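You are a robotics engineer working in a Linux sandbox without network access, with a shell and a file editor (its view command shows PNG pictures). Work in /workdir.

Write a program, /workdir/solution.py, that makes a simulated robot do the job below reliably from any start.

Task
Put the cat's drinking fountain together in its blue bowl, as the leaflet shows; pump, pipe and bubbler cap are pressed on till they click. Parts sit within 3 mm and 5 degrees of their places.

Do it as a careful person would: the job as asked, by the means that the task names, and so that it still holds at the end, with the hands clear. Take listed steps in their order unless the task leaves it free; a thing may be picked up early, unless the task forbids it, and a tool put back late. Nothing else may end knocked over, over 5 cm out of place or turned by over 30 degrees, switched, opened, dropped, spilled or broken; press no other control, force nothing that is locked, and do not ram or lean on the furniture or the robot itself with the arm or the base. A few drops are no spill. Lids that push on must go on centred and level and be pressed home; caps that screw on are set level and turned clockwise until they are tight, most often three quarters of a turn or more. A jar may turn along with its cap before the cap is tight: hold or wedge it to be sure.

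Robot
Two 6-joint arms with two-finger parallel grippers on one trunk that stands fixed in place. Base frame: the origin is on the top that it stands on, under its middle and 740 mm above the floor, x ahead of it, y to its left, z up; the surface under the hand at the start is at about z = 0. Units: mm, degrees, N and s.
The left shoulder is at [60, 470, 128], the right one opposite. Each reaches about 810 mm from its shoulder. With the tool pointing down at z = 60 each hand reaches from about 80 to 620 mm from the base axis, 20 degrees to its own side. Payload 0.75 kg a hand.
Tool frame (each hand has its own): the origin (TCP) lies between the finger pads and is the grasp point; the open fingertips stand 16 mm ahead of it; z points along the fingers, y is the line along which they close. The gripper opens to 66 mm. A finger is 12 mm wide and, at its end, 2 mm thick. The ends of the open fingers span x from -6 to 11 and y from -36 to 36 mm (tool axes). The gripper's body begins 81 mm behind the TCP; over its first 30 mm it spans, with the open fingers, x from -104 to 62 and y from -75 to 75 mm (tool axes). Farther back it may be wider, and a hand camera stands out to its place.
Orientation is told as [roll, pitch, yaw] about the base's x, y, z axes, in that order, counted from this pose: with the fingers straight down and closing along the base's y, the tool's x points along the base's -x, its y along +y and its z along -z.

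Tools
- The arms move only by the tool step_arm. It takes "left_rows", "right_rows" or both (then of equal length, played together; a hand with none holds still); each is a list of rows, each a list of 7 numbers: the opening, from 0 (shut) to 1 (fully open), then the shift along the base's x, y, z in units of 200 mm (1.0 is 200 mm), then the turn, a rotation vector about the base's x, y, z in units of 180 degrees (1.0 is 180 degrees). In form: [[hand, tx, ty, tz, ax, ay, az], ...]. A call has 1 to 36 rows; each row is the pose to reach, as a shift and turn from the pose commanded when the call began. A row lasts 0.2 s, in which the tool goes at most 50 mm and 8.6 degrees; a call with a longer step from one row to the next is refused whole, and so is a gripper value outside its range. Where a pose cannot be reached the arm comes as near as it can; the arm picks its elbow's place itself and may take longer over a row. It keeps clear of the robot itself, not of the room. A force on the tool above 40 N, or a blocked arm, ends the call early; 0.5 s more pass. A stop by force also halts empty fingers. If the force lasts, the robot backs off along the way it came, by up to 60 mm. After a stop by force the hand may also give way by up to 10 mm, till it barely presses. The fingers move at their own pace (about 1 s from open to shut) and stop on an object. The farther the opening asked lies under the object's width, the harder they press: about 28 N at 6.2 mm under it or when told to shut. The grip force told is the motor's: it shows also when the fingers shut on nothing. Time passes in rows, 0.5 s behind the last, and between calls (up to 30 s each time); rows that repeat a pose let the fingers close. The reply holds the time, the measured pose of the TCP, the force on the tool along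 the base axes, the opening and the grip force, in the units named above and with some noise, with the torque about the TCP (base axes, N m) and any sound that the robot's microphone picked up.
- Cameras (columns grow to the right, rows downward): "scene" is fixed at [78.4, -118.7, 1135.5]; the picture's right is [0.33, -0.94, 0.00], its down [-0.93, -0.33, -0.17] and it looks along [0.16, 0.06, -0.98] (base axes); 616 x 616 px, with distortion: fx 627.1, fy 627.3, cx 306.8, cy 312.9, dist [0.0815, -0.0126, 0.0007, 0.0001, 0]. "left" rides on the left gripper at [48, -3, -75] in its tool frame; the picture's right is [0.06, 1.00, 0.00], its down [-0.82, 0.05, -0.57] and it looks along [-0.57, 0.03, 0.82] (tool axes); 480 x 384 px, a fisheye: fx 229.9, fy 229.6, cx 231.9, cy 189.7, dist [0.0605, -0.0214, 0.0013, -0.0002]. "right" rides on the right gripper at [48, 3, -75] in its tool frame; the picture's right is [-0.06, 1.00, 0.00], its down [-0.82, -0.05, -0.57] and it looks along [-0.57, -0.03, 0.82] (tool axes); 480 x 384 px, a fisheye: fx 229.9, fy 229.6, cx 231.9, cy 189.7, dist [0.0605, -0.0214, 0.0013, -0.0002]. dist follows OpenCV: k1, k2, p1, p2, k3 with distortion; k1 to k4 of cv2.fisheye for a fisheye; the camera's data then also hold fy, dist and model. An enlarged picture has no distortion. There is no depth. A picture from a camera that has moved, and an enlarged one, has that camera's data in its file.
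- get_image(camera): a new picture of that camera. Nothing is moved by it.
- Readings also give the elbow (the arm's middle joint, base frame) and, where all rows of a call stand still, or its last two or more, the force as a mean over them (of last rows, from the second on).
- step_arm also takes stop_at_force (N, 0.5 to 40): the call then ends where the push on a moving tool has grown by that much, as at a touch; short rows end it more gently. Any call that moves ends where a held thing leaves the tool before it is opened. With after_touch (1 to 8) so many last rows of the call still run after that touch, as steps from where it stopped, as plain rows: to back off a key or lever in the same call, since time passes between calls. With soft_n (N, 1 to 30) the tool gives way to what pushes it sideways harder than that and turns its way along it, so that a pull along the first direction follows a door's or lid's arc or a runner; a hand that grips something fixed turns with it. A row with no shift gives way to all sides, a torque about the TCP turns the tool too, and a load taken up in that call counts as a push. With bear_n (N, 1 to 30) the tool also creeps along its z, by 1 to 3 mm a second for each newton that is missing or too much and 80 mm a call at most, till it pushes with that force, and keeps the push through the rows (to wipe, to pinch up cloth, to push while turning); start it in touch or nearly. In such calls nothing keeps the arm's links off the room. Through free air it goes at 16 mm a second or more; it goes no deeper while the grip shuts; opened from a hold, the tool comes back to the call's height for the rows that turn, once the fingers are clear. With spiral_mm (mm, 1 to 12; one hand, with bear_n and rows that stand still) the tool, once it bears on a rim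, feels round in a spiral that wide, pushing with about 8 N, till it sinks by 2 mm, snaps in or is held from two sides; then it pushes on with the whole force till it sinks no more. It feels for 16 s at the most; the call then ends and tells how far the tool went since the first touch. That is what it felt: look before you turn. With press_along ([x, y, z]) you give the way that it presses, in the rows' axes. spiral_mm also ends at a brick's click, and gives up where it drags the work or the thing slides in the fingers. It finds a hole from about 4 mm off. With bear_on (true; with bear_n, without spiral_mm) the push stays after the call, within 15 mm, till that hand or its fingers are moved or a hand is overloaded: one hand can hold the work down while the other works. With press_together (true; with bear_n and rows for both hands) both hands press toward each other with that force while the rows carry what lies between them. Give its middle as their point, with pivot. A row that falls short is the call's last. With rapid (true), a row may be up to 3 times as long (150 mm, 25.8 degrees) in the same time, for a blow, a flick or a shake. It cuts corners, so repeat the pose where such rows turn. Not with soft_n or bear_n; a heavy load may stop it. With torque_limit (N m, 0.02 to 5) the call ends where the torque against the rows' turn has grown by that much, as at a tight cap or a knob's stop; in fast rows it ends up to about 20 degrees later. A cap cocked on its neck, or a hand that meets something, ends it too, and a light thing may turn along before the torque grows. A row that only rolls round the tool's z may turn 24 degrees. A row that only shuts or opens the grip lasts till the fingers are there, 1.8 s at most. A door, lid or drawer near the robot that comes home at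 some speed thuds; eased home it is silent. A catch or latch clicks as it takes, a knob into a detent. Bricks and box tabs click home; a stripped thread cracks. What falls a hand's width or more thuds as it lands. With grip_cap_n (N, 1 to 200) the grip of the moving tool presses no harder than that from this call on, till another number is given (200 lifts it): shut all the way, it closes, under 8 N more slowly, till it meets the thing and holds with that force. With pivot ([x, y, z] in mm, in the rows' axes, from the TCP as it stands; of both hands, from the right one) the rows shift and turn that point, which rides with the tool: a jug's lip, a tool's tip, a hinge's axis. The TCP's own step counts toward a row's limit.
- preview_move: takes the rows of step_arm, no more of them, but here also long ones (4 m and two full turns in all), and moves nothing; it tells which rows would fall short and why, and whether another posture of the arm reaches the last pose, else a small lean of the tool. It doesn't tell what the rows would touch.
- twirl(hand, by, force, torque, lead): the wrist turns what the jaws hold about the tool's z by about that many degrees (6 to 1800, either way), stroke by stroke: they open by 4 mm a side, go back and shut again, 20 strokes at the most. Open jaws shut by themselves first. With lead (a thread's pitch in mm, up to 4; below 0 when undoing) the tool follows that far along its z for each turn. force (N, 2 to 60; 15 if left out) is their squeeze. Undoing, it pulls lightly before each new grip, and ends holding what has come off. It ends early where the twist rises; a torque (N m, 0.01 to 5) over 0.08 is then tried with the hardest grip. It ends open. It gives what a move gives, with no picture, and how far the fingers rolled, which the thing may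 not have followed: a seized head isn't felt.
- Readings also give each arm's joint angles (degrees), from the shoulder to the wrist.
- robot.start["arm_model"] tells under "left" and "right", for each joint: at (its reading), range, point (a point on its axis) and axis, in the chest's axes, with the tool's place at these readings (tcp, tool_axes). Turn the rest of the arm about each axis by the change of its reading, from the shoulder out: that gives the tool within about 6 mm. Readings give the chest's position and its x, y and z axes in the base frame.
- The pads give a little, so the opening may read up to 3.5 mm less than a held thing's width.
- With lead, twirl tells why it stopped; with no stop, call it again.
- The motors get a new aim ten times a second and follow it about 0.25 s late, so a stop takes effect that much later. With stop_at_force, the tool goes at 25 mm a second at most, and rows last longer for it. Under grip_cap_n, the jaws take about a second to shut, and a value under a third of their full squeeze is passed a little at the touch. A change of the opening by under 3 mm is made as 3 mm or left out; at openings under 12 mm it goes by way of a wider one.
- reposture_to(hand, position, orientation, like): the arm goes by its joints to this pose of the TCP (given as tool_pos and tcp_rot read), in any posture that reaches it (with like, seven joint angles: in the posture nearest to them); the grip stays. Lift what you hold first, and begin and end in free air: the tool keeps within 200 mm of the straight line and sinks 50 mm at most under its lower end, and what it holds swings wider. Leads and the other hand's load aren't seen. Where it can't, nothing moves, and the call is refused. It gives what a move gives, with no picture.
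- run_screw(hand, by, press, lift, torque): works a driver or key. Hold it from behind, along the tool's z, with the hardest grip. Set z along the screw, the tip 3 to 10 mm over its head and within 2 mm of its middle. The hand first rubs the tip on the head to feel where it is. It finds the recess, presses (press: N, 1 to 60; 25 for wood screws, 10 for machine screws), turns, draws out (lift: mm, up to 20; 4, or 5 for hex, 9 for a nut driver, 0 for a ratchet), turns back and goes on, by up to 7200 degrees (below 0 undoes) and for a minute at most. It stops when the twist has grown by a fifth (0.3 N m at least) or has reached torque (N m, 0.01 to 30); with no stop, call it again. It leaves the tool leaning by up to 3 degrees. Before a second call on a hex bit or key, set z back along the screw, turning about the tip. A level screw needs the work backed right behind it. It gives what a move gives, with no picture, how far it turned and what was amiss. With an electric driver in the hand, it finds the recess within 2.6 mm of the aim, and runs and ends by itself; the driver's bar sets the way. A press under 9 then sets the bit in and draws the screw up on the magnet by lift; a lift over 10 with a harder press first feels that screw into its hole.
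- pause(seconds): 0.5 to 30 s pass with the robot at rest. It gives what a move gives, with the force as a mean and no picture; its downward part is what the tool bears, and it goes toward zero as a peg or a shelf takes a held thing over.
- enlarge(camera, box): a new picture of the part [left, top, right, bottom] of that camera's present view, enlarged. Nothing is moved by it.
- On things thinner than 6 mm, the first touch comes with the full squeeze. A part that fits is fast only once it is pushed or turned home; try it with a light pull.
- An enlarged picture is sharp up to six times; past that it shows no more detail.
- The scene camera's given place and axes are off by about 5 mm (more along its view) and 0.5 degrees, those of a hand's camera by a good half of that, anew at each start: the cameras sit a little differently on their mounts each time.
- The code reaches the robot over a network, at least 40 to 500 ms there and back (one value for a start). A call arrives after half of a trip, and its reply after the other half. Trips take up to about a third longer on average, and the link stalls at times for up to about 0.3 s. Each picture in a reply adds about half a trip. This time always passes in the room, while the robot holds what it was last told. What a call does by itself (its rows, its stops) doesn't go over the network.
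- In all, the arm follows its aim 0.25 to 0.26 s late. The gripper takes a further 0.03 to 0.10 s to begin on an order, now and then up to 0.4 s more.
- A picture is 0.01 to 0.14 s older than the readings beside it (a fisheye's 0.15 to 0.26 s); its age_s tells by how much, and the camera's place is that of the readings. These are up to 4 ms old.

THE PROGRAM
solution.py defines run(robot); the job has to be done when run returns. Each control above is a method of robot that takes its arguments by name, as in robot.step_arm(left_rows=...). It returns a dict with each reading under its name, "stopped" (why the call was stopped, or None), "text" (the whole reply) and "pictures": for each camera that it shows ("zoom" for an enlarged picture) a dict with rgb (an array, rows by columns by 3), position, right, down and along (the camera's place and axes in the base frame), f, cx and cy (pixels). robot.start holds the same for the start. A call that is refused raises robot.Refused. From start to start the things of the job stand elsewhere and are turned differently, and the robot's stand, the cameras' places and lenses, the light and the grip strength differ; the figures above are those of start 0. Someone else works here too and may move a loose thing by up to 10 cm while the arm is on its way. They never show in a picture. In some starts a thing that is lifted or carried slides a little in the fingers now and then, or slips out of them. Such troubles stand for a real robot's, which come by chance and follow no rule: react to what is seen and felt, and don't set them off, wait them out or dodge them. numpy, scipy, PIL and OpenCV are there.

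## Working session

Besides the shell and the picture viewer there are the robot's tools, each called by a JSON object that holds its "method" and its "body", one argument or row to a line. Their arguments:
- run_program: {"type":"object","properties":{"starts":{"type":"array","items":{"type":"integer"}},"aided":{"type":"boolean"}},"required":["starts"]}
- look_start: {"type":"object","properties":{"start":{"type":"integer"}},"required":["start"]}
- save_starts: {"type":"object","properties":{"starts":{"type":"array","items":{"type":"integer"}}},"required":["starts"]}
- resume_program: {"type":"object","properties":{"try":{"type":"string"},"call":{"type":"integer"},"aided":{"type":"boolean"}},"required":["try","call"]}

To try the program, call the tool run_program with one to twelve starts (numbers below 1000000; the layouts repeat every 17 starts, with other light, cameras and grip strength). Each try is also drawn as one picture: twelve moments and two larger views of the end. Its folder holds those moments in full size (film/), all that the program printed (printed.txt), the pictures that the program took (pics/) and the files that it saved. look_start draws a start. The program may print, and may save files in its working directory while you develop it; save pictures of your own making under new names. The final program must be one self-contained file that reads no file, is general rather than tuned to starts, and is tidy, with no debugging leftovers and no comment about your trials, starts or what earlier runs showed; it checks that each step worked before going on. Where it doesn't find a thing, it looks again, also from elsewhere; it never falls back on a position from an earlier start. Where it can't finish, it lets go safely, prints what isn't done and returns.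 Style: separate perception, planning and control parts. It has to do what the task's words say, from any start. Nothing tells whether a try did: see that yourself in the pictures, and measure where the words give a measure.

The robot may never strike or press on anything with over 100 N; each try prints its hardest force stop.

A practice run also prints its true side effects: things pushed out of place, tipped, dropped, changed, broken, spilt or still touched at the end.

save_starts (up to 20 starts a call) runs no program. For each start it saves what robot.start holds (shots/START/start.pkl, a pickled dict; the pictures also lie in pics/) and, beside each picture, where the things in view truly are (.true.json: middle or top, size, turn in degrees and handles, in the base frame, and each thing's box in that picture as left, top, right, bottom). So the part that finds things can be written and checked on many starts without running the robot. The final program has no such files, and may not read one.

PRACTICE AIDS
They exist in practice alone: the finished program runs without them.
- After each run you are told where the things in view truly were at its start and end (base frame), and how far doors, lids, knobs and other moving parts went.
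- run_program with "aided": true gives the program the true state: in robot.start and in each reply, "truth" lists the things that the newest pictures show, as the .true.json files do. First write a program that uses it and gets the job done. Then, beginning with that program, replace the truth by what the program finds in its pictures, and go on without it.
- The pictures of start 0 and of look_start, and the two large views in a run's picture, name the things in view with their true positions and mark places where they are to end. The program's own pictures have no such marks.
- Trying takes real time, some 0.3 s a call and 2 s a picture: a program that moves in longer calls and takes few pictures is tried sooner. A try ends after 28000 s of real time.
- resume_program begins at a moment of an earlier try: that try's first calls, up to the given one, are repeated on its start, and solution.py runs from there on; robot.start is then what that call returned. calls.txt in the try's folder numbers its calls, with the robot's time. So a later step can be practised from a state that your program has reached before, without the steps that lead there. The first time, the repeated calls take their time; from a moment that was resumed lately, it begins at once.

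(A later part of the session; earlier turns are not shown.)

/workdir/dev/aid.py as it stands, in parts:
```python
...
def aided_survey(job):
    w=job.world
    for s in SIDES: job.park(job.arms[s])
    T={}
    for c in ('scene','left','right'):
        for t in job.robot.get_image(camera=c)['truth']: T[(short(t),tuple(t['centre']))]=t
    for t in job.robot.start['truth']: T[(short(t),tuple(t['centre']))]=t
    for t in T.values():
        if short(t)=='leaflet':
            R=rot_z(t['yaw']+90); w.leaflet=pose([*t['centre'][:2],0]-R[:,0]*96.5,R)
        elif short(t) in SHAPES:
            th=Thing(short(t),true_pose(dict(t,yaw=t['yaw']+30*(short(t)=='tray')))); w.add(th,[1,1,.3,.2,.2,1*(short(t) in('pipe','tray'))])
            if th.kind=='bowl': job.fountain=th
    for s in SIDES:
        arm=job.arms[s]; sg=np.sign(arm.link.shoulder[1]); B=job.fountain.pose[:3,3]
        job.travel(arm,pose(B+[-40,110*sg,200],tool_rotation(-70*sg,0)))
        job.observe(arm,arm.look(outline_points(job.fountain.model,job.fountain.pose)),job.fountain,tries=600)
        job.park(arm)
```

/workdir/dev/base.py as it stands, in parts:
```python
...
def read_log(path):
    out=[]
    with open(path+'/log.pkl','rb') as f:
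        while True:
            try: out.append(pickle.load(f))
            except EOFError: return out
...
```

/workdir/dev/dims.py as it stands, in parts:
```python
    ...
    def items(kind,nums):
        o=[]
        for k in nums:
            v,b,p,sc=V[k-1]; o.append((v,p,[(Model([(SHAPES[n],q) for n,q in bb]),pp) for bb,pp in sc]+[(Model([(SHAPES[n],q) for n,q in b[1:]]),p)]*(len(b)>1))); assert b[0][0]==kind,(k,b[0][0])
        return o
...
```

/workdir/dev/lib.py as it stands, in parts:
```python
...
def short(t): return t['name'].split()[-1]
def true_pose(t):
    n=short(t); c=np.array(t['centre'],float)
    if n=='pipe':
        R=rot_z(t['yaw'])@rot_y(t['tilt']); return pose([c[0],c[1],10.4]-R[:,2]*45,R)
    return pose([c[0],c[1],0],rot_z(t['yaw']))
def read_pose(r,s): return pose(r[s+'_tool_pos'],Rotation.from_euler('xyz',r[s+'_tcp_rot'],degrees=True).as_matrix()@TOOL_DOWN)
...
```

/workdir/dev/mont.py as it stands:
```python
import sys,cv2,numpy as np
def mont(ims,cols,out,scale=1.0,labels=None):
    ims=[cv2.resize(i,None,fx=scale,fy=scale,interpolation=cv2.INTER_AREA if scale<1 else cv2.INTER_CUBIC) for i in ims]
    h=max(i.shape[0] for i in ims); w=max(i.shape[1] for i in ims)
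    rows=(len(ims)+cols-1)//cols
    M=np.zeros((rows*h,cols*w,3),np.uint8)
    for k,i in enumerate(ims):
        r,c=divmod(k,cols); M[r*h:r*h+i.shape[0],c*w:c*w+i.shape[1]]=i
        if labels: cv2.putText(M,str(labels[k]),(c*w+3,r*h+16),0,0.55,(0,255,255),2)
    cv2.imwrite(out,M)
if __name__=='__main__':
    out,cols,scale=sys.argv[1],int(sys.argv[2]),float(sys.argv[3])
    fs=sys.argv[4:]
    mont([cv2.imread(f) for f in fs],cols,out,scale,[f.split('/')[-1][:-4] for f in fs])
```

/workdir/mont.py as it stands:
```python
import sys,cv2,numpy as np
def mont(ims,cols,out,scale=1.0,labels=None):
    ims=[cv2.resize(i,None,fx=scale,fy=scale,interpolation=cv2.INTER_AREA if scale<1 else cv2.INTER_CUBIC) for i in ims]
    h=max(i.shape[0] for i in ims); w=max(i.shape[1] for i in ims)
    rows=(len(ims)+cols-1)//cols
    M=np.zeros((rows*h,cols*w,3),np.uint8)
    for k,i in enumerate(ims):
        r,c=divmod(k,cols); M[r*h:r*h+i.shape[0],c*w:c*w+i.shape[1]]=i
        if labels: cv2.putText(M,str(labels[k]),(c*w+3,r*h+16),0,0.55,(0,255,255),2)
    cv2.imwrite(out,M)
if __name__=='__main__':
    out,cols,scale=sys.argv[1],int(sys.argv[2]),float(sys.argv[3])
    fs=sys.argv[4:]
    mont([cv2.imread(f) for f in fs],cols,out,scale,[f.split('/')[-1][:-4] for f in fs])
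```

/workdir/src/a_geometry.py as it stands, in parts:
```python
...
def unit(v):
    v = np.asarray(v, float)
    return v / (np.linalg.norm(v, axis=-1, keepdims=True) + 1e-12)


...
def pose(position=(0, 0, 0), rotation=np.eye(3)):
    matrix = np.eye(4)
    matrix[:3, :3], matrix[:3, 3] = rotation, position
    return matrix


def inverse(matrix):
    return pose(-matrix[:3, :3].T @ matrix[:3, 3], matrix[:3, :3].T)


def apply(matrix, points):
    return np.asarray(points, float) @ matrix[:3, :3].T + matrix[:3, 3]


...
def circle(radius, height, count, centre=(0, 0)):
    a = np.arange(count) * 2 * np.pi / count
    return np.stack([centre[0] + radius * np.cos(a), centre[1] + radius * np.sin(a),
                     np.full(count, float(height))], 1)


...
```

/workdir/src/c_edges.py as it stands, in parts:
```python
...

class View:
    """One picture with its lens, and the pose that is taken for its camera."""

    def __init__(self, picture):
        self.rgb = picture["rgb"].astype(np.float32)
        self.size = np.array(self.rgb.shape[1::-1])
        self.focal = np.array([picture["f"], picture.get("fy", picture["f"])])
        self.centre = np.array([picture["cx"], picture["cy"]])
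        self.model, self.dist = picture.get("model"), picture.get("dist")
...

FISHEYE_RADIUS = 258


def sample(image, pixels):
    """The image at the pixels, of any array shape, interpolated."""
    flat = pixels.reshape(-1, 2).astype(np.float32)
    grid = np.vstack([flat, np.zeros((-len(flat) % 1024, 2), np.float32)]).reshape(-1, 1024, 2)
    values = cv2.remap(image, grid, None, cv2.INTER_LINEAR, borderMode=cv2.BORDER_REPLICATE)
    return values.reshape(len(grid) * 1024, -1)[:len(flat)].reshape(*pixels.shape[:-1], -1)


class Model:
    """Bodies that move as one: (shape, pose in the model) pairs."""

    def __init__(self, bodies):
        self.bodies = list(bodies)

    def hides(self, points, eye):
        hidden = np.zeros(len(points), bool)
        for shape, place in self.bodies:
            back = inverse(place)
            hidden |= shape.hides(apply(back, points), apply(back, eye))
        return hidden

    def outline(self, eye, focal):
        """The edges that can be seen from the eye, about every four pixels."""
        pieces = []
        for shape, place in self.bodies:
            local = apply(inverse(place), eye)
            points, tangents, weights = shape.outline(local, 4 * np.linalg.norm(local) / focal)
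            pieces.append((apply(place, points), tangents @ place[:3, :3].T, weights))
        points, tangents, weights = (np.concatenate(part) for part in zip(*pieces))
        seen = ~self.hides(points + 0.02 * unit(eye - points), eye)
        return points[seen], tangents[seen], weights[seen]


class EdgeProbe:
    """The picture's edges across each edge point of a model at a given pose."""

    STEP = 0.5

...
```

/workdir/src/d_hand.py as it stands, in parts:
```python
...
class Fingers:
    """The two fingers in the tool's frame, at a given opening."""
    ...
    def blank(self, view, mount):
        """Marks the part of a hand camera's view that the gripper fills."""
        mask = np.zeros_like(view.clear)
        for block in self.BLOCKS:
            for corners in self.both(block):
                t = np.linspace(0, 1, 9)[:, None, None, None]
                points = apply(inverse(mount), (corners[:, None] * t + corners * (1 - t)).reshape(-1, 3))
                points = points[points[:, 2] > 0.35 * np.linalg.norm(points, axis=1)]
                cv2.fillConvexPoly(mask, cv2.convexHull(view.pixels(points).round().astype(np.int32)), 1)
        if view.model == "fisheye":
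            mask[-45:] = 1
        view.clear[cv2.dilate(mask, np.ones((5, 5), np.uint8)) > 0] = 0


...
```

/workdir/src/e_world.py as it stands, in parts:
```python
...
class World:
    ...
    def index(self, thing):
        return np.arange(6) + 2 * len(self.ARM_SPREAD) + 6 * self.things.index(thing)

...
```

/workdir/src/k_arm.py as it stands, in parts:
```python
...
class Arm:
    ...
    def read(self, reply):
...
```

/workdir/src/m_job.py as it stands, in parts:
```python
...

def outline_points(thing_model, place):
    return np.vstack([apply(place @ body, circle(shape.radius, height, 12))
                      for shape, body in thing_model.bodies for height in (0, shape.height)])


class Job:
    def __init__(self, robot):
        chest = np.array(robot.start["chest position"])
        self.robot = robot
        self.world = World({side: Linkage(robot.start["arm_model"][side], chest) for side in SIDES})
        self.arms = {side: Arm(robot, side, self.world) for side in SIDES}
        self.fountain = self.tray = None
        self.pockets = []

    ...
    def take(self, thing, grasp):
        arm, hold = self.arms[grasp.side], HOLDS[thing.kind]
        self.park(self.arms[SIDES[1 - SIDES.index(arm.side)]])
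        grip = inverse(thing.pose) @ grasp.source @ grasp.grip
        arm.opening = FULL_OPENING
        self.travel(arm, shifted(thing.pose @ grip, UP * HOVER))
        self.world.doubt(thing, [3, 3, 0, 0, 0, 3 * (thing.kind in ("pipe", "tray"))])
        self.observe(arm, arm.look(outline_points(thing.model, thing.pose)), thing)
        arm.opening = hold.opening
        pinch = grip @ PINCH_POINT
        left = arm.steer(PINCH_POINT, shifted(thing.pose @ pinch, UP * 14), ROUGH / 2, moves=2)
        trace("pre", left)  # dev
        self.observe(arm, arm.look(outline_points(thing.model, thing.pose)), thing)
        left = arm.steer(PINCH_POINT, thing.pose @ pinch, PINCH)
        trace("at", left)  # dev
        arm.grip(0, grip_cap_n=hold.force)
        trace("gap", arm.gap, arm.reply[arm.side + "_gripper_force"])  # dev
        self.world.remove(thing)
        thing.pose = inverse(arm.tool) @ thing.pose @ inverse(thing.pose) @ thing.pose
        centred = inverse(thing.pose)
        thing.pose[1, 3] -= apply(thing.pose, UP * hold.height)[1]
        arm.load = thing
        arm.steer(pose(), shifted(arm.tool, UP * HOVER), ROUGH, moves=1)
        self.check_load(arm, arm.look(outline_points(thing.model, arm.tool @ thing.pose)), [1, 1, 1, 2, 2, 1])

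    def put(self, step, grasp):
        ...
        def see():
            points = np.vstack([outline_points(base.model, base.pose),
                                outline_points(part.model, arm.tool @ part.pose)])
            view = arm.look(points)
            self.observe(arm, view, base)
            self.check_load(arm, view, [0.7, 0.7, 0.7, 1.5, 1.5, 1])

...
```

{"method": "run_program", "body": {
  "starts": [18,19,21,25,28,29,30,33],
  "aided": true
}}

```text
start 18: the program ran to its end; ended at 17 s after 16 calls; force stops 0; side effects: none; picture: runs/010_start18/film.png
truly, at the start (base frame, mm): fountain bowl middle [300.0, 40.0, 40.0], turned -93.0 degrees; foam sleeve middle [320.0, 181.0, 13.0], turned -88.0 degrees; filter tray middle [235.0, 433.0, 12.0], turned 2.0 degrees; filter pod middle [141.0, -203.0, 9.0], turned 109.0 degrees; filter pod middle [151.0, -1.0, 9.0], turned 177.0 degrees; filter pod middle [452.0, -130.0, 9.0], turned 114.0 degrees; drinking dish middle [332.0, -289.0, 10.0], turned -93.0 degrees; seal ring middle [444.0, 87.0, 5.0], turned 54.0 degrees; spill cup middle [482.0, -378.0, 10.0], turned 9.0 degrees; water pump middle [219.0, 257.0, 24.0], turned -1.0 degrees; riser pipe middle [322.0, -79.0, 11.0], turned 175.0 degrees; bubbler cap middle [463.0, -257.0, 12.0], turned 73.0 degrees; leaflet middle [617.0, 4.0, 133.0], turned -97.0 degrees
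truly, at the end (base frame, mm): fountain bowl middle [300.0, 40.0, 40.0], turned -93.0 degrees; foam sleeve middle [320.0, 181.0, 13.0], turned -88.0 degrees; filter tray middle [235.0, 433.0, 12.0], turned 2.0 degrees; filter pod middle [141.0, -203.0, 9.0], turned 109.0 degrees; filter pod middle [151.0, -1.0, 9.0], turned 177.0 degrees; filter pod middle [452.0, -130.0, 9.0], turned 114.0 degrees; drinking dish middle [332.0, -289.0, 10.0], turned -93.0 degrees; seal ring middle [444.0, 87.0, 5.0], turned 54.0 degrees; spill cup middle [482.0, -378.0, 10.0], turned 9.0 degrees; water pump middle [219.0, 257.0, 24.0], turned -1.0 degrees; riser pipe middle [322.0, -79.0, 11.0], turned 175.0 degrees; bubbler cap middle [463.0, -257.0, 12.0], turned 73.0 degrees
19:03:03 19:03:20

start 19: the program ran to its end; ended at 19 s after 16 calls; force stops 0; side effects: none; picture: runs/010_start19/film.png
truly, at the start (base frame, mm): fountain bowl middle [369.0, 63.0, 40.0], turned -90.0 degrees; foam sleeve middle [99.0, -3.0, 13.0], turned 35.0 degrees; filter tray middle [350.0, 409.0, 12.0], turned 14.0 degrees; filter pod middle [158.0, -190.0, 9.0], turned 89.0 degrees; filter pod middle [235.0, 72.0, 9.0], turned 49.0 degrees; filter pod middle [459.0, -72.0, 9.0], turned 154.0 degrees; drinking dish middle [290.0, -381.0, 10.0], turned 159.0 degrees; seal ring middle [363.0, -72.0, 5.0], turned -180.0 degrees; spill cup middle [322.0, -175.0, 10.0], turned -167.0 degrees; water pump middle [193.0, -124.0, 24.0], turned -71.0 degrees; riser pipe middle [522.0, 288.0, 11.0], turned 48.0 degrees; bubbler cap middle [471.0, -360.0, 12.0], turned 138.0 degrees; leaflet middle [623.0, -2.0, 133.0], turned -87.0 degrees
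truly, at the end (base frame, mm): fountain bowl middle [369.0, 63.0, 40.0], turned -90.0 degrees; foam sleeve middle [99.0, -3.0, 13.0], turned 35.0 degrees; filter tray middle [350.0, 409.0, 12.0], turned 14.0 degrees; filter pod middle [158.0, -190.0, 9.0], turned 89.0 degrees; filter pod middle [235.0, 72.0, 9.0], turned 49.0 degrees; filter pod middle [459.0, -72.0, 9.0], turned 154.0 degrees; drinking dish middle [290.0, -381.0, 10.0], turned 159.0 degrees; seal ring middle [363.0, -72.0, 5.0], turned -180.0 degrees; spill cup middle [322.0, -175.0, 10.0], turned -167.0 degrees; water pump middle [193.0, -124.0, 24.0], turned -71.0 degrees; riser pipe middle [522.0, 288.0, 11.0], turned 48.0 degrees; bubbler cap middle [471.0, -360.0, 12.0], turned 138.0 degrees
19:02:52 19:03:11

start 21: the program ran to its end; ended at 20 s after 16 calls; force stops 0; side effects: none; picture: runs/010_start21/film.png
truly, at the start (base frame, mm): fountain bowl middle [305.0, 30.0, 40.0], turned -90.0 degrees; foam sleeve middle [378.0, 217.0, 13.0], turned -137.0 degrees; filter tray middle [248.0, 369.0, 12.0], turned -100.0 degrees; filter pod middle [260.0, -109.0, 9.0], turned 90.0 degrees; filter pod middle [134.0, 58.0, 9.0], turned 15.0 degrees; filter pod middle [369.0, -136.0, 9.0], turned -140.0 degrees; drinking dish middle [353.0, -378.0, 10.0], turned -105.0 degrees; seal ring middle [234.0, 183.0, 5.0], turned -105.0 degrees; spill cup middle [454.0, -180.0, 10.0], turned -70.0 degrees; water pump middle [151.0, 177.0, 24.0], turned -136.0 degrees; riser pipe middle [492.0, 419.0, 11.0], turned -69.0 degrees; bubbler cap middle [567.0, -205.0, 12.0], turned -39.0 degrees; leaflet middle [573.0, 100.0, 133.0], turned -91.0 degrees
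truly, at the end (base frame, mm): fountain bowl middle [305.0, 30.0, 40.0], turned -90.0 degrees; foam sleeve middle [378.0, 217.0, 13.0], turned -137.0 degrees; filter tray middle [248.0, 369.0, 12.0], turned -100.0 degrees; filter pod middle [260.0, -109.0, 9.0], turned 90.0 degrees; filter pod middle [134.0, 58.0, 9.0], turned 15.0 degrees; filter pod middle [369.0, -136.0, 9.0], turned -140.0 degrees; drinking dish middle [353.0, -378.0, 10.0], turned -105.0 degrees; seal ring middle [234.0, 183.0, 5.0], turned -105.0 degrees; spill cup middle [454.0, -180.0, 10.0], turned -70.0 degrees; water pump middle [151.0, 177.0, 24.0], turned -136.0 degrees; riser pipe middle [492.0, 419.0, 11.0], turned -69.0 degrees; bubbler cap middle [567.0, -205.0, 12.0], turned -39.0 degrees; leaflet middle [573.0, 100.0, 133.0], turned -91.0 degrees
19:01:43 19:02:23

start 25: the program ran to its end; ended at 16 s after 16 calls; force stops 0; side effects: none; picture: runs/010_start25/film.png
truly, at the start (base frame, mm): fountain bowl middle [337.0, -42.0, 40.0], turned -87.0 degrees; foam sleeve middle [322.0, 129.0, 13.0], turned -128.0 degrees; filter tray middle [299.0, 363.0, 12.0], turned -16.0 degrees; filter pod middle [182.0, -79.0, 9.0], turned 100.0 degrees; filter pod middle [164.0, -12.0, 9.0], turned 102.0 degrees; filter pod middle [275.0, -183.0, 9.0], turned 128.0 degrees; drinking dish middle [245.0, -364.0, 10.0], turned 122.0 degrees; seal ring middle [377.0, 224.0, 5.0], turned -21.0 degrees; spill cup middle [446.0, -188.0, 10.0], turned 22.0 degrees; water pump middle [219.0, 155.0, 24.0], turned 35.0 degrees; riser pipe middle [588.0, 250.0, 11.0], turned 84.0 degrees; bubbler cap middle [422.0, -392.0, 12.0], turned -34.0 degrees; leaflet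 middle [614.0, -40.0, 133.0], turned -92.0 degrees
truly, at the end (base frame, mm): fountain bowl middle [337.0, -42.0, 40.0], turned -87.0 degrees; foam sleeve middle [322.0, 129.0, 13.0], turned -128.0 degrees; filter tray middle [299.0, 363.0, 12.0], turned -16.0 degrees; filter pod middle [182.0, -79.0, 9.0], turned 100.0 degrees; filter pod middle [164.0, -12.0, 9.0], turned 102.0 degrees; filter pod middle [275.0, -183.0, 9.0], turned 128.0 degrees; drinking dish middle [245.0, -364.0, 10.0], turned 122.0 degrees; seal ring middle [377.0, 224.0, 5.0], turned -21.0 degrees; spill cup middle [446.0, -188.0, 10.0], turned 22.0 degrees; water pump middle [219.0, 155.0, 24.0], turned 35.0 degrees; riser pipe middle [588.0, 250.0, 11.0], turned 84.0 degrees; bubbler cap middle [422.0, -392.0, 12.0], turned -34.0 degrees
19:02:17 19:02:51

start 28: the program ran to its end; ended at 24 s after 16 calls; force stops 0; side effects: none; picture: runs/010_start28/film.png
truly, at the start (base frame, mm): fountain bowl middle [248.0, 80.0, 40.0], turned -90.0 degrees; foam sleeve middle [52.0, 156.0, 13.0], turned 2.0 degrees; filter tray middle [313.0, 421.0, 12.0], turned -103.0 degrees; filter pod middle [100.0, 58.0, 9.0], turned -88.0 degrees; filter pod middle [267.0, -61.0, 9.0], turned -20.0 degrees; filter pod middle [529.0, -201.0, 9.0], turned -45.0 degrees; drinking dish middle [133.0, -230.0, 10.0], turned 134.0 degrees; seal ring middle [303.0, 247.0, 5.0], turned 124.0 degrees; spill cup middle [382.0, -175.0, 10.0], turned -82.0 degrees; water pump middle [185.0, 223.0, 24.0], turned 135.0 degrees; riser pipe middle [404.0, 101.0, 11.0], turned 105.0 degrees; bubbler cap middle [453.0, -195.0, 12.0], turned 22.0 degrees; leaflet middle [553.0, 72.0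, 133.0], turned -92.0 degrees
truly, at the end (base frame, mm): fountain bowl middle [248.0, 80.0, 40.0], turned -90.0 degrees; foam sleeve middle [52.0, 156.0, 13.0], turned 2.0 degrees; filter tray middle [313.0, 421.0, 12.0], turned -103.0 degrees; filter pod middle [100.0, 58.0, 9.0], turned -88.0 degrees; filter pod middle [267.0, -61.0, 9.0], turned -20.0 degrees; filter pod middle [529.0, -201.0, 9.0], turned -45.0 degrees; drinking dish middle [133.0, -230.0, 10.0], turned 134.0 degrees; seal ring middle [303.0, 247.0, 5.0], turned 124.0 degrees; spill cup middle [382.0, -175.0, 10.0], turned -82.0 degrees; water pump middle [185.0, 223.0, 24.0], turned 135.0 degrees; riser pipe middle [404.0, 101.0, 11.0], turned 105.0 degrees; bubbler cap middle [453.0, -195.0, 12.0], turned 22.0 degrees; leaflet middle [553.0, 72.0, 133.0], turned -92.0 degrees
19:02:08 19:02:54

start 29: the program ran to its end; ended at 19 s after 16 calls; force stops 0; side effects: none; picture: runs/010_start29/film.png
truly, at the start (base frame, mm): fountain bowl middle [305.0, 30.0, 40.0], turned -90.0 degrees; foam sleeve middle [183.0, 185.0, 13.0], turned 93.0 degrees; filter tray middle [343.0, 338.0, 12.0], turned 81.0 degrees; filter pod middle [175.0, -163.0, 9.0], turned -111.0 degrees; filter pod middle [268.0, -166.0, 9.0], turned -87.0 degrees; filter pod middle [338.0, -117.0, 9.0], turned 119.0 degrees; drinking dish middle [236.0, -328.0, 10.0], turned -163.0 degrees; seal ring middle [487.0, 258.0, 5.0], turned -88.0 degrees; spill cup middle [424.0, -421.0, 10.0], turned 112.0 degrees; water pump middle [111.0, 51.0, 24.0], turned -94.0 degrees; riser pipe middle [432.0, 26.0, 11.0], turned 89.0 degrees; bubbler cap middle [412.0, -327.0, 12.0], turned -125.0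 degrees; leaflet middle [572.0, -71.0, 133.0], turned -92.0 degrees
truly, at the end (base frame, mm): fountain bowl middle [305.0, 30.0, 40.0], turned -90.0 degrees; foam sleeve middle [183.0, 185.0, 13.0], turned 93.0 degrees; filter tray middle [343.0, 338.0, 12.0], turned 81.0 degrees; filter pod middle [175.0, -163.0, 9.0], turned -111.0 degrees; filter pod middle [268.0, -166.0, 9.0], turned -87.0 degrees; filter pod middle [338.0, -117.0, 9.0], turned 119.0 degrees; drinking dish middle [236.0, -328.0, 10.0], turned -163.0 degrees; seal ring middle [487.0, 258.0, 5.0], turned -88.0 degrees; spill cup middle [424.0, -421.0, 10.0], turned 112.0 degrees; water pump middle [111.0, 51.0, 24.0], turned -94.0 degrees; riser pipe middle [432.0, 26.0, 11.0], turned 89.0 degrees; bubbler cap middle [412.0, -327.0, 12.0], turned -125.0 degrees; leaflet middle [572.0, -71.0, 133.0], turned -92.0 degrees
19:01:54 19:02:39

start 30: the program ran to its end; ended at 18 s after 16 calls; force stops 0; side effects: none; picture: runs/010_start30/film.png
truly, at the start (base frame, mm): fountain bowl middle [360.0, -11.0, 40.0], turned -94.0 degrees; foam sleeve middle [261.0, 185.0, 13.0], turned -126.0 degrees; filter tray middle [207.0, 350.0, 12.0], turned -89.0 degrees; filter pod middle [202.0, 47.0, 9.0], turned 77.0 degrees; filter pod middle [169.0, -81.0, 9.0], turned 138.0 degrees; filter pod middle [481.0, -381.0, 9.0], turned -86.0 degrees; drinking dish middle [286.0, -290.0, 10.0], turned -112.0 degrees; seal ring middle [357.0, 145.0, 5.0], turned -21.0 degrees; spill cup middle [451.0, -230.0, 10.0], turned -85.0 degrees; water pump middle [117.0, -5.0, 24.0], turned 67.0 degrees; riser pipe middle [459.0, 255.0, 11.0], turned -93.0 degrees; bubbler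 cap middle [563.0, -251.0, 12.0], turned 113.0 degrees; leaflet middle [595.0, 29.0, 133.0], turned -91.0 degrees
truly, at the end (base frame, mm): fountain bowl middle [360.0, -11.0, 40.0], turned -94.0 degrees; foam sleeve middle [261.0, 185.0, 13.0], turned -126.0 degrees; filter tray middle [207.0, 350.0, 12.0], turned -89.0 degrees; filter pod middle [202.0, 47.0, 9.0], turned 77.0 degrees; filter pod middle [169.0, -81.0, 9.0], turned 138.0 degrees; filter pod middle [481.0, -381.0, 9.0], turned -86.0 degrees; drinking dish middle [286.0, -290.0, 10.0], turned -112.0 degrees; seal ring middle [357.0, 145.0, 5.0], turned -21.0 degrees; spill cup middle [451.0, -230.0, 10.0], turned -85.0 degrees; water pump middle [117.0, -5.0, 24.0], turned 67.0 degrees; riser pipe middle [459.0, 255.0, 11.0], turned -93.0 degrees; bubbler cap middle [563.0, -251.0, 12.0], turned 113.0 degrees
19:03:04 19:03:21

start 33: the program ran to its end; ended at 19 s after 16 calls; force stops 0; side effects: none; picture: runs/010_start33/film.png
truly, at the start (base frame, mm): fountain bowl middle [319.0, 40.0, 40.0], turned -97.0 degrees; foam sleeve middle [137.0, 26.0, 13.0], turned 72.0 degrees; filter tray middle [311.0, 438.0, 12.0], turned -118.0 degrees; filter pod middle [244.0, -108.0, 9.0], turned -10.0 degrees; filter pod middle [189.0, 279.0, 9.0], turned -148.0 degrees; filter pod middle [311.0, -109.0, 9.0], turned -63.0 degrees; drinking dish middle [308.0, -259.0, 10.0], turned 2.0 degrees; seal ring middle [378.0, 272.0, 5.0], turned 6.0 degrees; spill cup middle [497.0, -272.0, 10.0], turned 15.0 degrees; water pump middle [258.0, 239.0, 24.0], turned -78.0 degrees; riser pipe middle [543.0, 361.0, 11.0], turned -126.0 degrees; bubbler cap middle [402.0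, -121.0, 12.0], turned 111.0 degrees; leaflet middle [574.0, 52.0, 133.0], turned -91.0 degrees
truly, at the end (base frame, mm): fountain bowl middle [319.0, 40.0, 40.0], turned -97.0 degrees; foam sleeve middle [137.0, 26.0, 13.0], turned 72.0 degrees; filter tray middle [311.0, 438.0, 12.0], turned -118.0 degrees; filter pod middle [244.0, -108.0, 9.0], turned -10.0 degrees; filter pod middle [189.0, 279.0, 9.0], turned -148.0 degrees; filter pod middle [311.0, -109.0, 9.0], turned -63.0 degrees; drinking dish middle [308.0, -259.0, 10.0], turned 2.0 degrees; seal ring middle [378.0, 272.0, 5.0], turned 6.0 degrees; spill cup middle [497.0, -272.0, 10.0], turned 15.0 degrees; water pump middle [258.0, 239.0, 24.0], turned -78.0 degrees; riser pipe middle [543.0, 361.0, 11.0], turned -126.0 degrees; bubbler cap middle [402.0, -121.0, 12.0], turned 111.0 degrees; leaflet middle [574.0, 52.0, 133.0], turned -91.0 degrees
19:02:57 19:03:16
```

```bash
cd /workdir/dev; python - <<'E'
from lib import *
ims=[]
for st in (30,28):
    L=read_log(f'../runs/010_start{st}')
    ims+=[r['pictures'][k['camera']]['rgb'][...,::-1] for n,k,r in L if n=='get_image']
mont([cv2.resize(i,(400,320),interpolation=cv2.INTER_AREA) for i in ims],3,'../tmp/a.png')
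E
```

```text
(no output)
```

View /workdir/tmp/a.png

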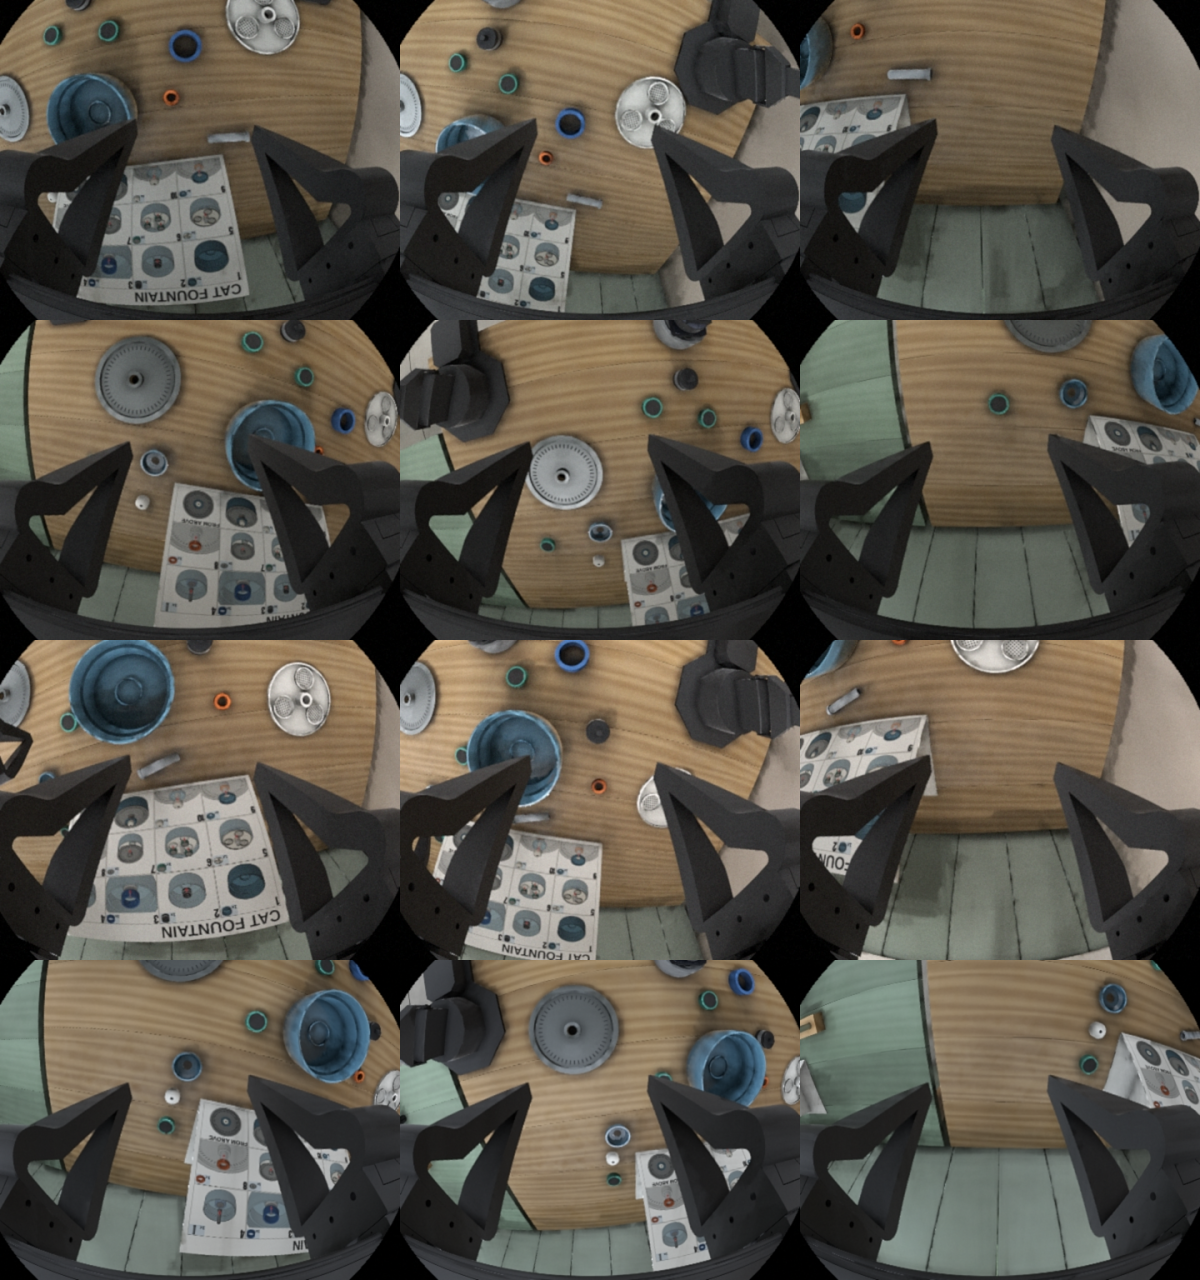

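```bash
cd /workdir/src; python - <<'E'
s=open('c_edges.py').read()
a=s.index('class View:'); b=s.index('def sample(')
s=s[:a]+'''FISHEYE_RADIUS = 258


class View:
    """A hand camera's picture, plain or enlarged, and the pose that is taken for its camera."""

    def __init__(self, picture):
        self.rgb = picture["rgb"].astype(np.float32)
        self.size = np.array(self.rgb.shape[1::-1])
        self.focal = np.array([picture["f"], picture.get("fy", picture["f"])])
        self.centre = np.array([picture["cx"], picture["cy"]])
        self.fisheye, self.dist = picture.get("model") == "fisheye", picture.get("dist")
        u, _, vt = np.linalg.svd(np.array([picture["right"], picture["down"], picture["along"]]).T)
        self.pose = pose(picture["position"], u @ vt)
        self.clear = np.ones(self.rgb.shape[:2], np.uint8)
        if self.fisheye:
            self.clear[:] = 0
            cv2.circle(self.clear, tuple(int(c) for c in self.centre), FISHEYE_RADIUS, 1, -1)

    def bent(self, angle):
        """How far from the centre, in focal lengths, a ray at this angle to the axis shows."""
        if self.fisheye:
            angle = np.minimum(angle, 1.6)
            return angle * np.polyval([*self.dist[::-1], 1], angle ** 2)
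        return np.tan(np.minimum(angle, 1.35))

    def pixels(self, points):
        """Where points, given in the camera's frame, show in the picture."""
        r = np.linalg.norm(points[..., :2], axis=-1, keepdims=True) + 1e-9
        return points[..., :2] / r * self.bent(np.arctan2(r, points[..., 2:])) * self.focal + self.centre

    def project(self, points):
        return self.pixels(apply(inverse(self.pose), points))

    def ground(self, pixels, height):
        """Where the pixels' rays meet a level plane."""
        flat = (pixels - self.centre) / self.focal
        angles = np.linspace(0, 1.35, 400)
        angle = np.interp(np.linalg.norm(flat, axis=-1, keepdims=True), self.bent(angles), angles)
        rays = np.concatenate([unit(flat) * np.sin(angle), np.cos(angle)], -1) @ self.pose[:3, :3].T
        return self.pose[:3, 3] + rays * (height - self.pose[2, 3]) / np.minimum(rays[..., 2:], -1e-3)

    def shows(self, pixels):
        u, v = np.moveaxis(np.round(pixels).astype(int), -1, 0)
        inside = (u > 1) & (v > 1) & (u < self.size[0] - 2) & (v < self.size[1] - 2)
        return inside & (self.clear[np.where(inside, v, 0), np.where(inside, u, 0)] > 0)

    def cover(self, points):
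        """The mask of the convex outline round the points."""
        mask = np.zeros_like(self.clear)
        cv2.fillConvexPoly(mask, cv2.convexHull(self.project(points).round().astype(np.int32)), 1)
        return mask > 0


'''+s[b:]
open('c_edges.py','w').write(s)
s=open('d_hand.py').read().replace('view.model == "fisheye"','view.fisheye'); open('d_hand.py','w').write(s)
s=open('m_job.py').read()
a=s.index('def outline_points'); b=s.index('class Job:'); s=s[:a]+s[b:]
s=s.replace("outline_points(thing.model, ","thing.model.corners(").replace("outline_points(base.model, ","base.model.corners(").replace("outline_points(part.model, ","part.model.corners(")
open('m_job.py','w').write(s)
s=open('c_edges.py').read()
s=s.replace('''    def hides(self, points, eye):
        hidden = np.zeros(len(points), bool)
        for shape, place in self.bodies:''','''    def corners(self, place):
        """Points round the model's outside, when it stands at the place."""
        return np.vstack([apply(place @ body, circle(radius, height, 16))
                          for shape, body in self.bodies for radius, height in shape.start])

    def hides(self, points, eye):
        hidden = np.zeros(len(points), bool)
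        for shape, place in self.bodies:''')
open('c_edges.py','w').write(s)
E
cd ../dev; sed -i 's/outline_points(job.fountain.model,/job.fountain.model.corners(/' aid.py; cat > t12.py <<'E'
from lib import *
import collections
D=collections.defaultdict(list); ims=[]
for st in (18,19,21,25,28,29,30,33):
    L=read_log(f'../runs/010_start{st}')
    for n,k,r in L:
        if n!='get_image': continue
        v=View(r['pictures'][k['camera']]); s=k['camera']
        M=inverse(read_pose(L[0][2],s))@View(L[0][2]['pictures'][s]).pose; Fingers(66).blank(v,M)
        px=np.stack(np.meshgrid(np.arange(480),np.arange(384)),-1); g=v.ground(px,0)
        tab=(g[...,0]>60)&(g[...,0]<600)&(np.abs(g[...,1])<500)&(v.clear>0)
        c=np.log(cv2.GaussianBlur(v.rgb,(0,0),0.7)+10); u=c[...,2]-c[...,0]
        w=tab&(u<np.percentile(u[tab],45)); wood=np.median(c[w],0); c=c-wood
        u=c[...,2]-c[...,0]; vv=c[...,1]-(c[...,0]+c[...,2])/2; l=c.mean(2)
        D['wood'].append([wood[0]-wood[2],np.exp(wood[1]),*np.percentile(u[w],[1,50]),0,0])
        if len(ims)<6 and st in(19,25,29) and len(D['wood'])%3==1: ims.append(np.clip(np.dstack([u*160+60,vv*400+100,-u*300]),0,255).astype(np.uint8)*(v.clear[...,None]))
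        lab,nl=ndimage.label((np.abs(u-0.03)>0.25)&(v.clear>0))
        for t in r['truth']:
            if short(t) not in SHAPES: continue
            m=v.cover(Model([(SHAPES[short(t)],pose())]).corners(true_pose(t)))
            if m.sum()<60 or (m&(v.clear>0)).sum()<0.95*m.sum() or m[:2].any() or m[:,[0,-1]].any(): continue
            ids=np.bincount(lab[m],minlength=2)[1:]
            if ids.max()==0: continue
            b=lab==ids.argmax()+1; ratio=b.sum()/m.sum()
            if 0.3<ratio<1.6: D[short(t)].append([*np.percentile(u[b],[50,85]),*np.percentile(vv[b],[50,85]),np.median(l[b]),ratio])
            else: D[short(t)+'-miss'].append([ratio]*6)
print('u50 u85 v50 v85 l ratio')
for k,a in sorted(D.items()): a=np.array(a); print(k,len(a),a.min(0),a.max(0)) if 'miss' not in k else print(k,a[:,0])
mont([cv2.resize(i,(400,320)) for i in ims],3,'../tmp/a.png')
E
OMP_NUM_THREADS=1 python t12.py
```

```text
u50 u85 v50 v85 l ratio
bowl 1 [ 0.89  0.99  0.03  0.05 -0.4   1.05] [ 0.89  0.99  0.03  0.05 -0.4   1.05]
cap 19 [ 0.38  0.4  -0.05 -0.04  0.17  0.84] [ 0.43  0.44 -0.04 -0.03  0.58  1.09]
cup 22 [ 0.55  0.67 -0.04 -0.02 -0.53  0.98] [ 0.8   0.96  0.02  0.05 -0.07  1.16]
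dish 8 [ 0.46  0.47 -0.05 -0.05 -0.18  0.99] [ 0.51  0.52 -0.03 -0.02  0.38  1.07]
pipe 14 [ 0.42  0.45 -0.05 -0.05 -0.14  0.78] [ 0.49  0.51 -0.03 -0.03  0.26  0.99]
pipe-miss [16.71 17.87]
pod 67 [ 0.51  0.68  0.08  0.15 -0.72  0.84] [ 0.58  0.8   0.12  0.22 -0.31  1.19]
pod-miss [25.38  2.39 19.46 24.02  6.43 16.7  29.03 17.99 24.44 23.83]
pump 24 [ 0.44  0.47 -0.06 -0.06 -0.86  0.6 ] [ 0.49  0.62 -0.03  0.15 -0.58  1.32]
pump-miss [18.7  12.78]
ring 22 [-0.55 -0.36 -0.11 -0.1  -0.52  0.35] [-0.36 -0.26 -0.06 -0.04 -0.19  1.06]
ring-miss [0.24]
sleeve 20 [ 0.79  1.11 -0.08 -0.06 -0.71  0.91] [ 1.08  1.21 -0.05 -0.03 -0.3   1.11]
sleeve-miss [13.49 13.17]
tray 6 [ 0.39  0.4  -0.04 -0.04  0.29  0.98] [ 0.42  0.42 -0.03 -0.03  0.38  1.03]
wood 48 [  0.27 100.86  -0.52  -0.01   0.     0.  ] [  0.54 149.37  -0.05   0.03   0.     0.  ]
```

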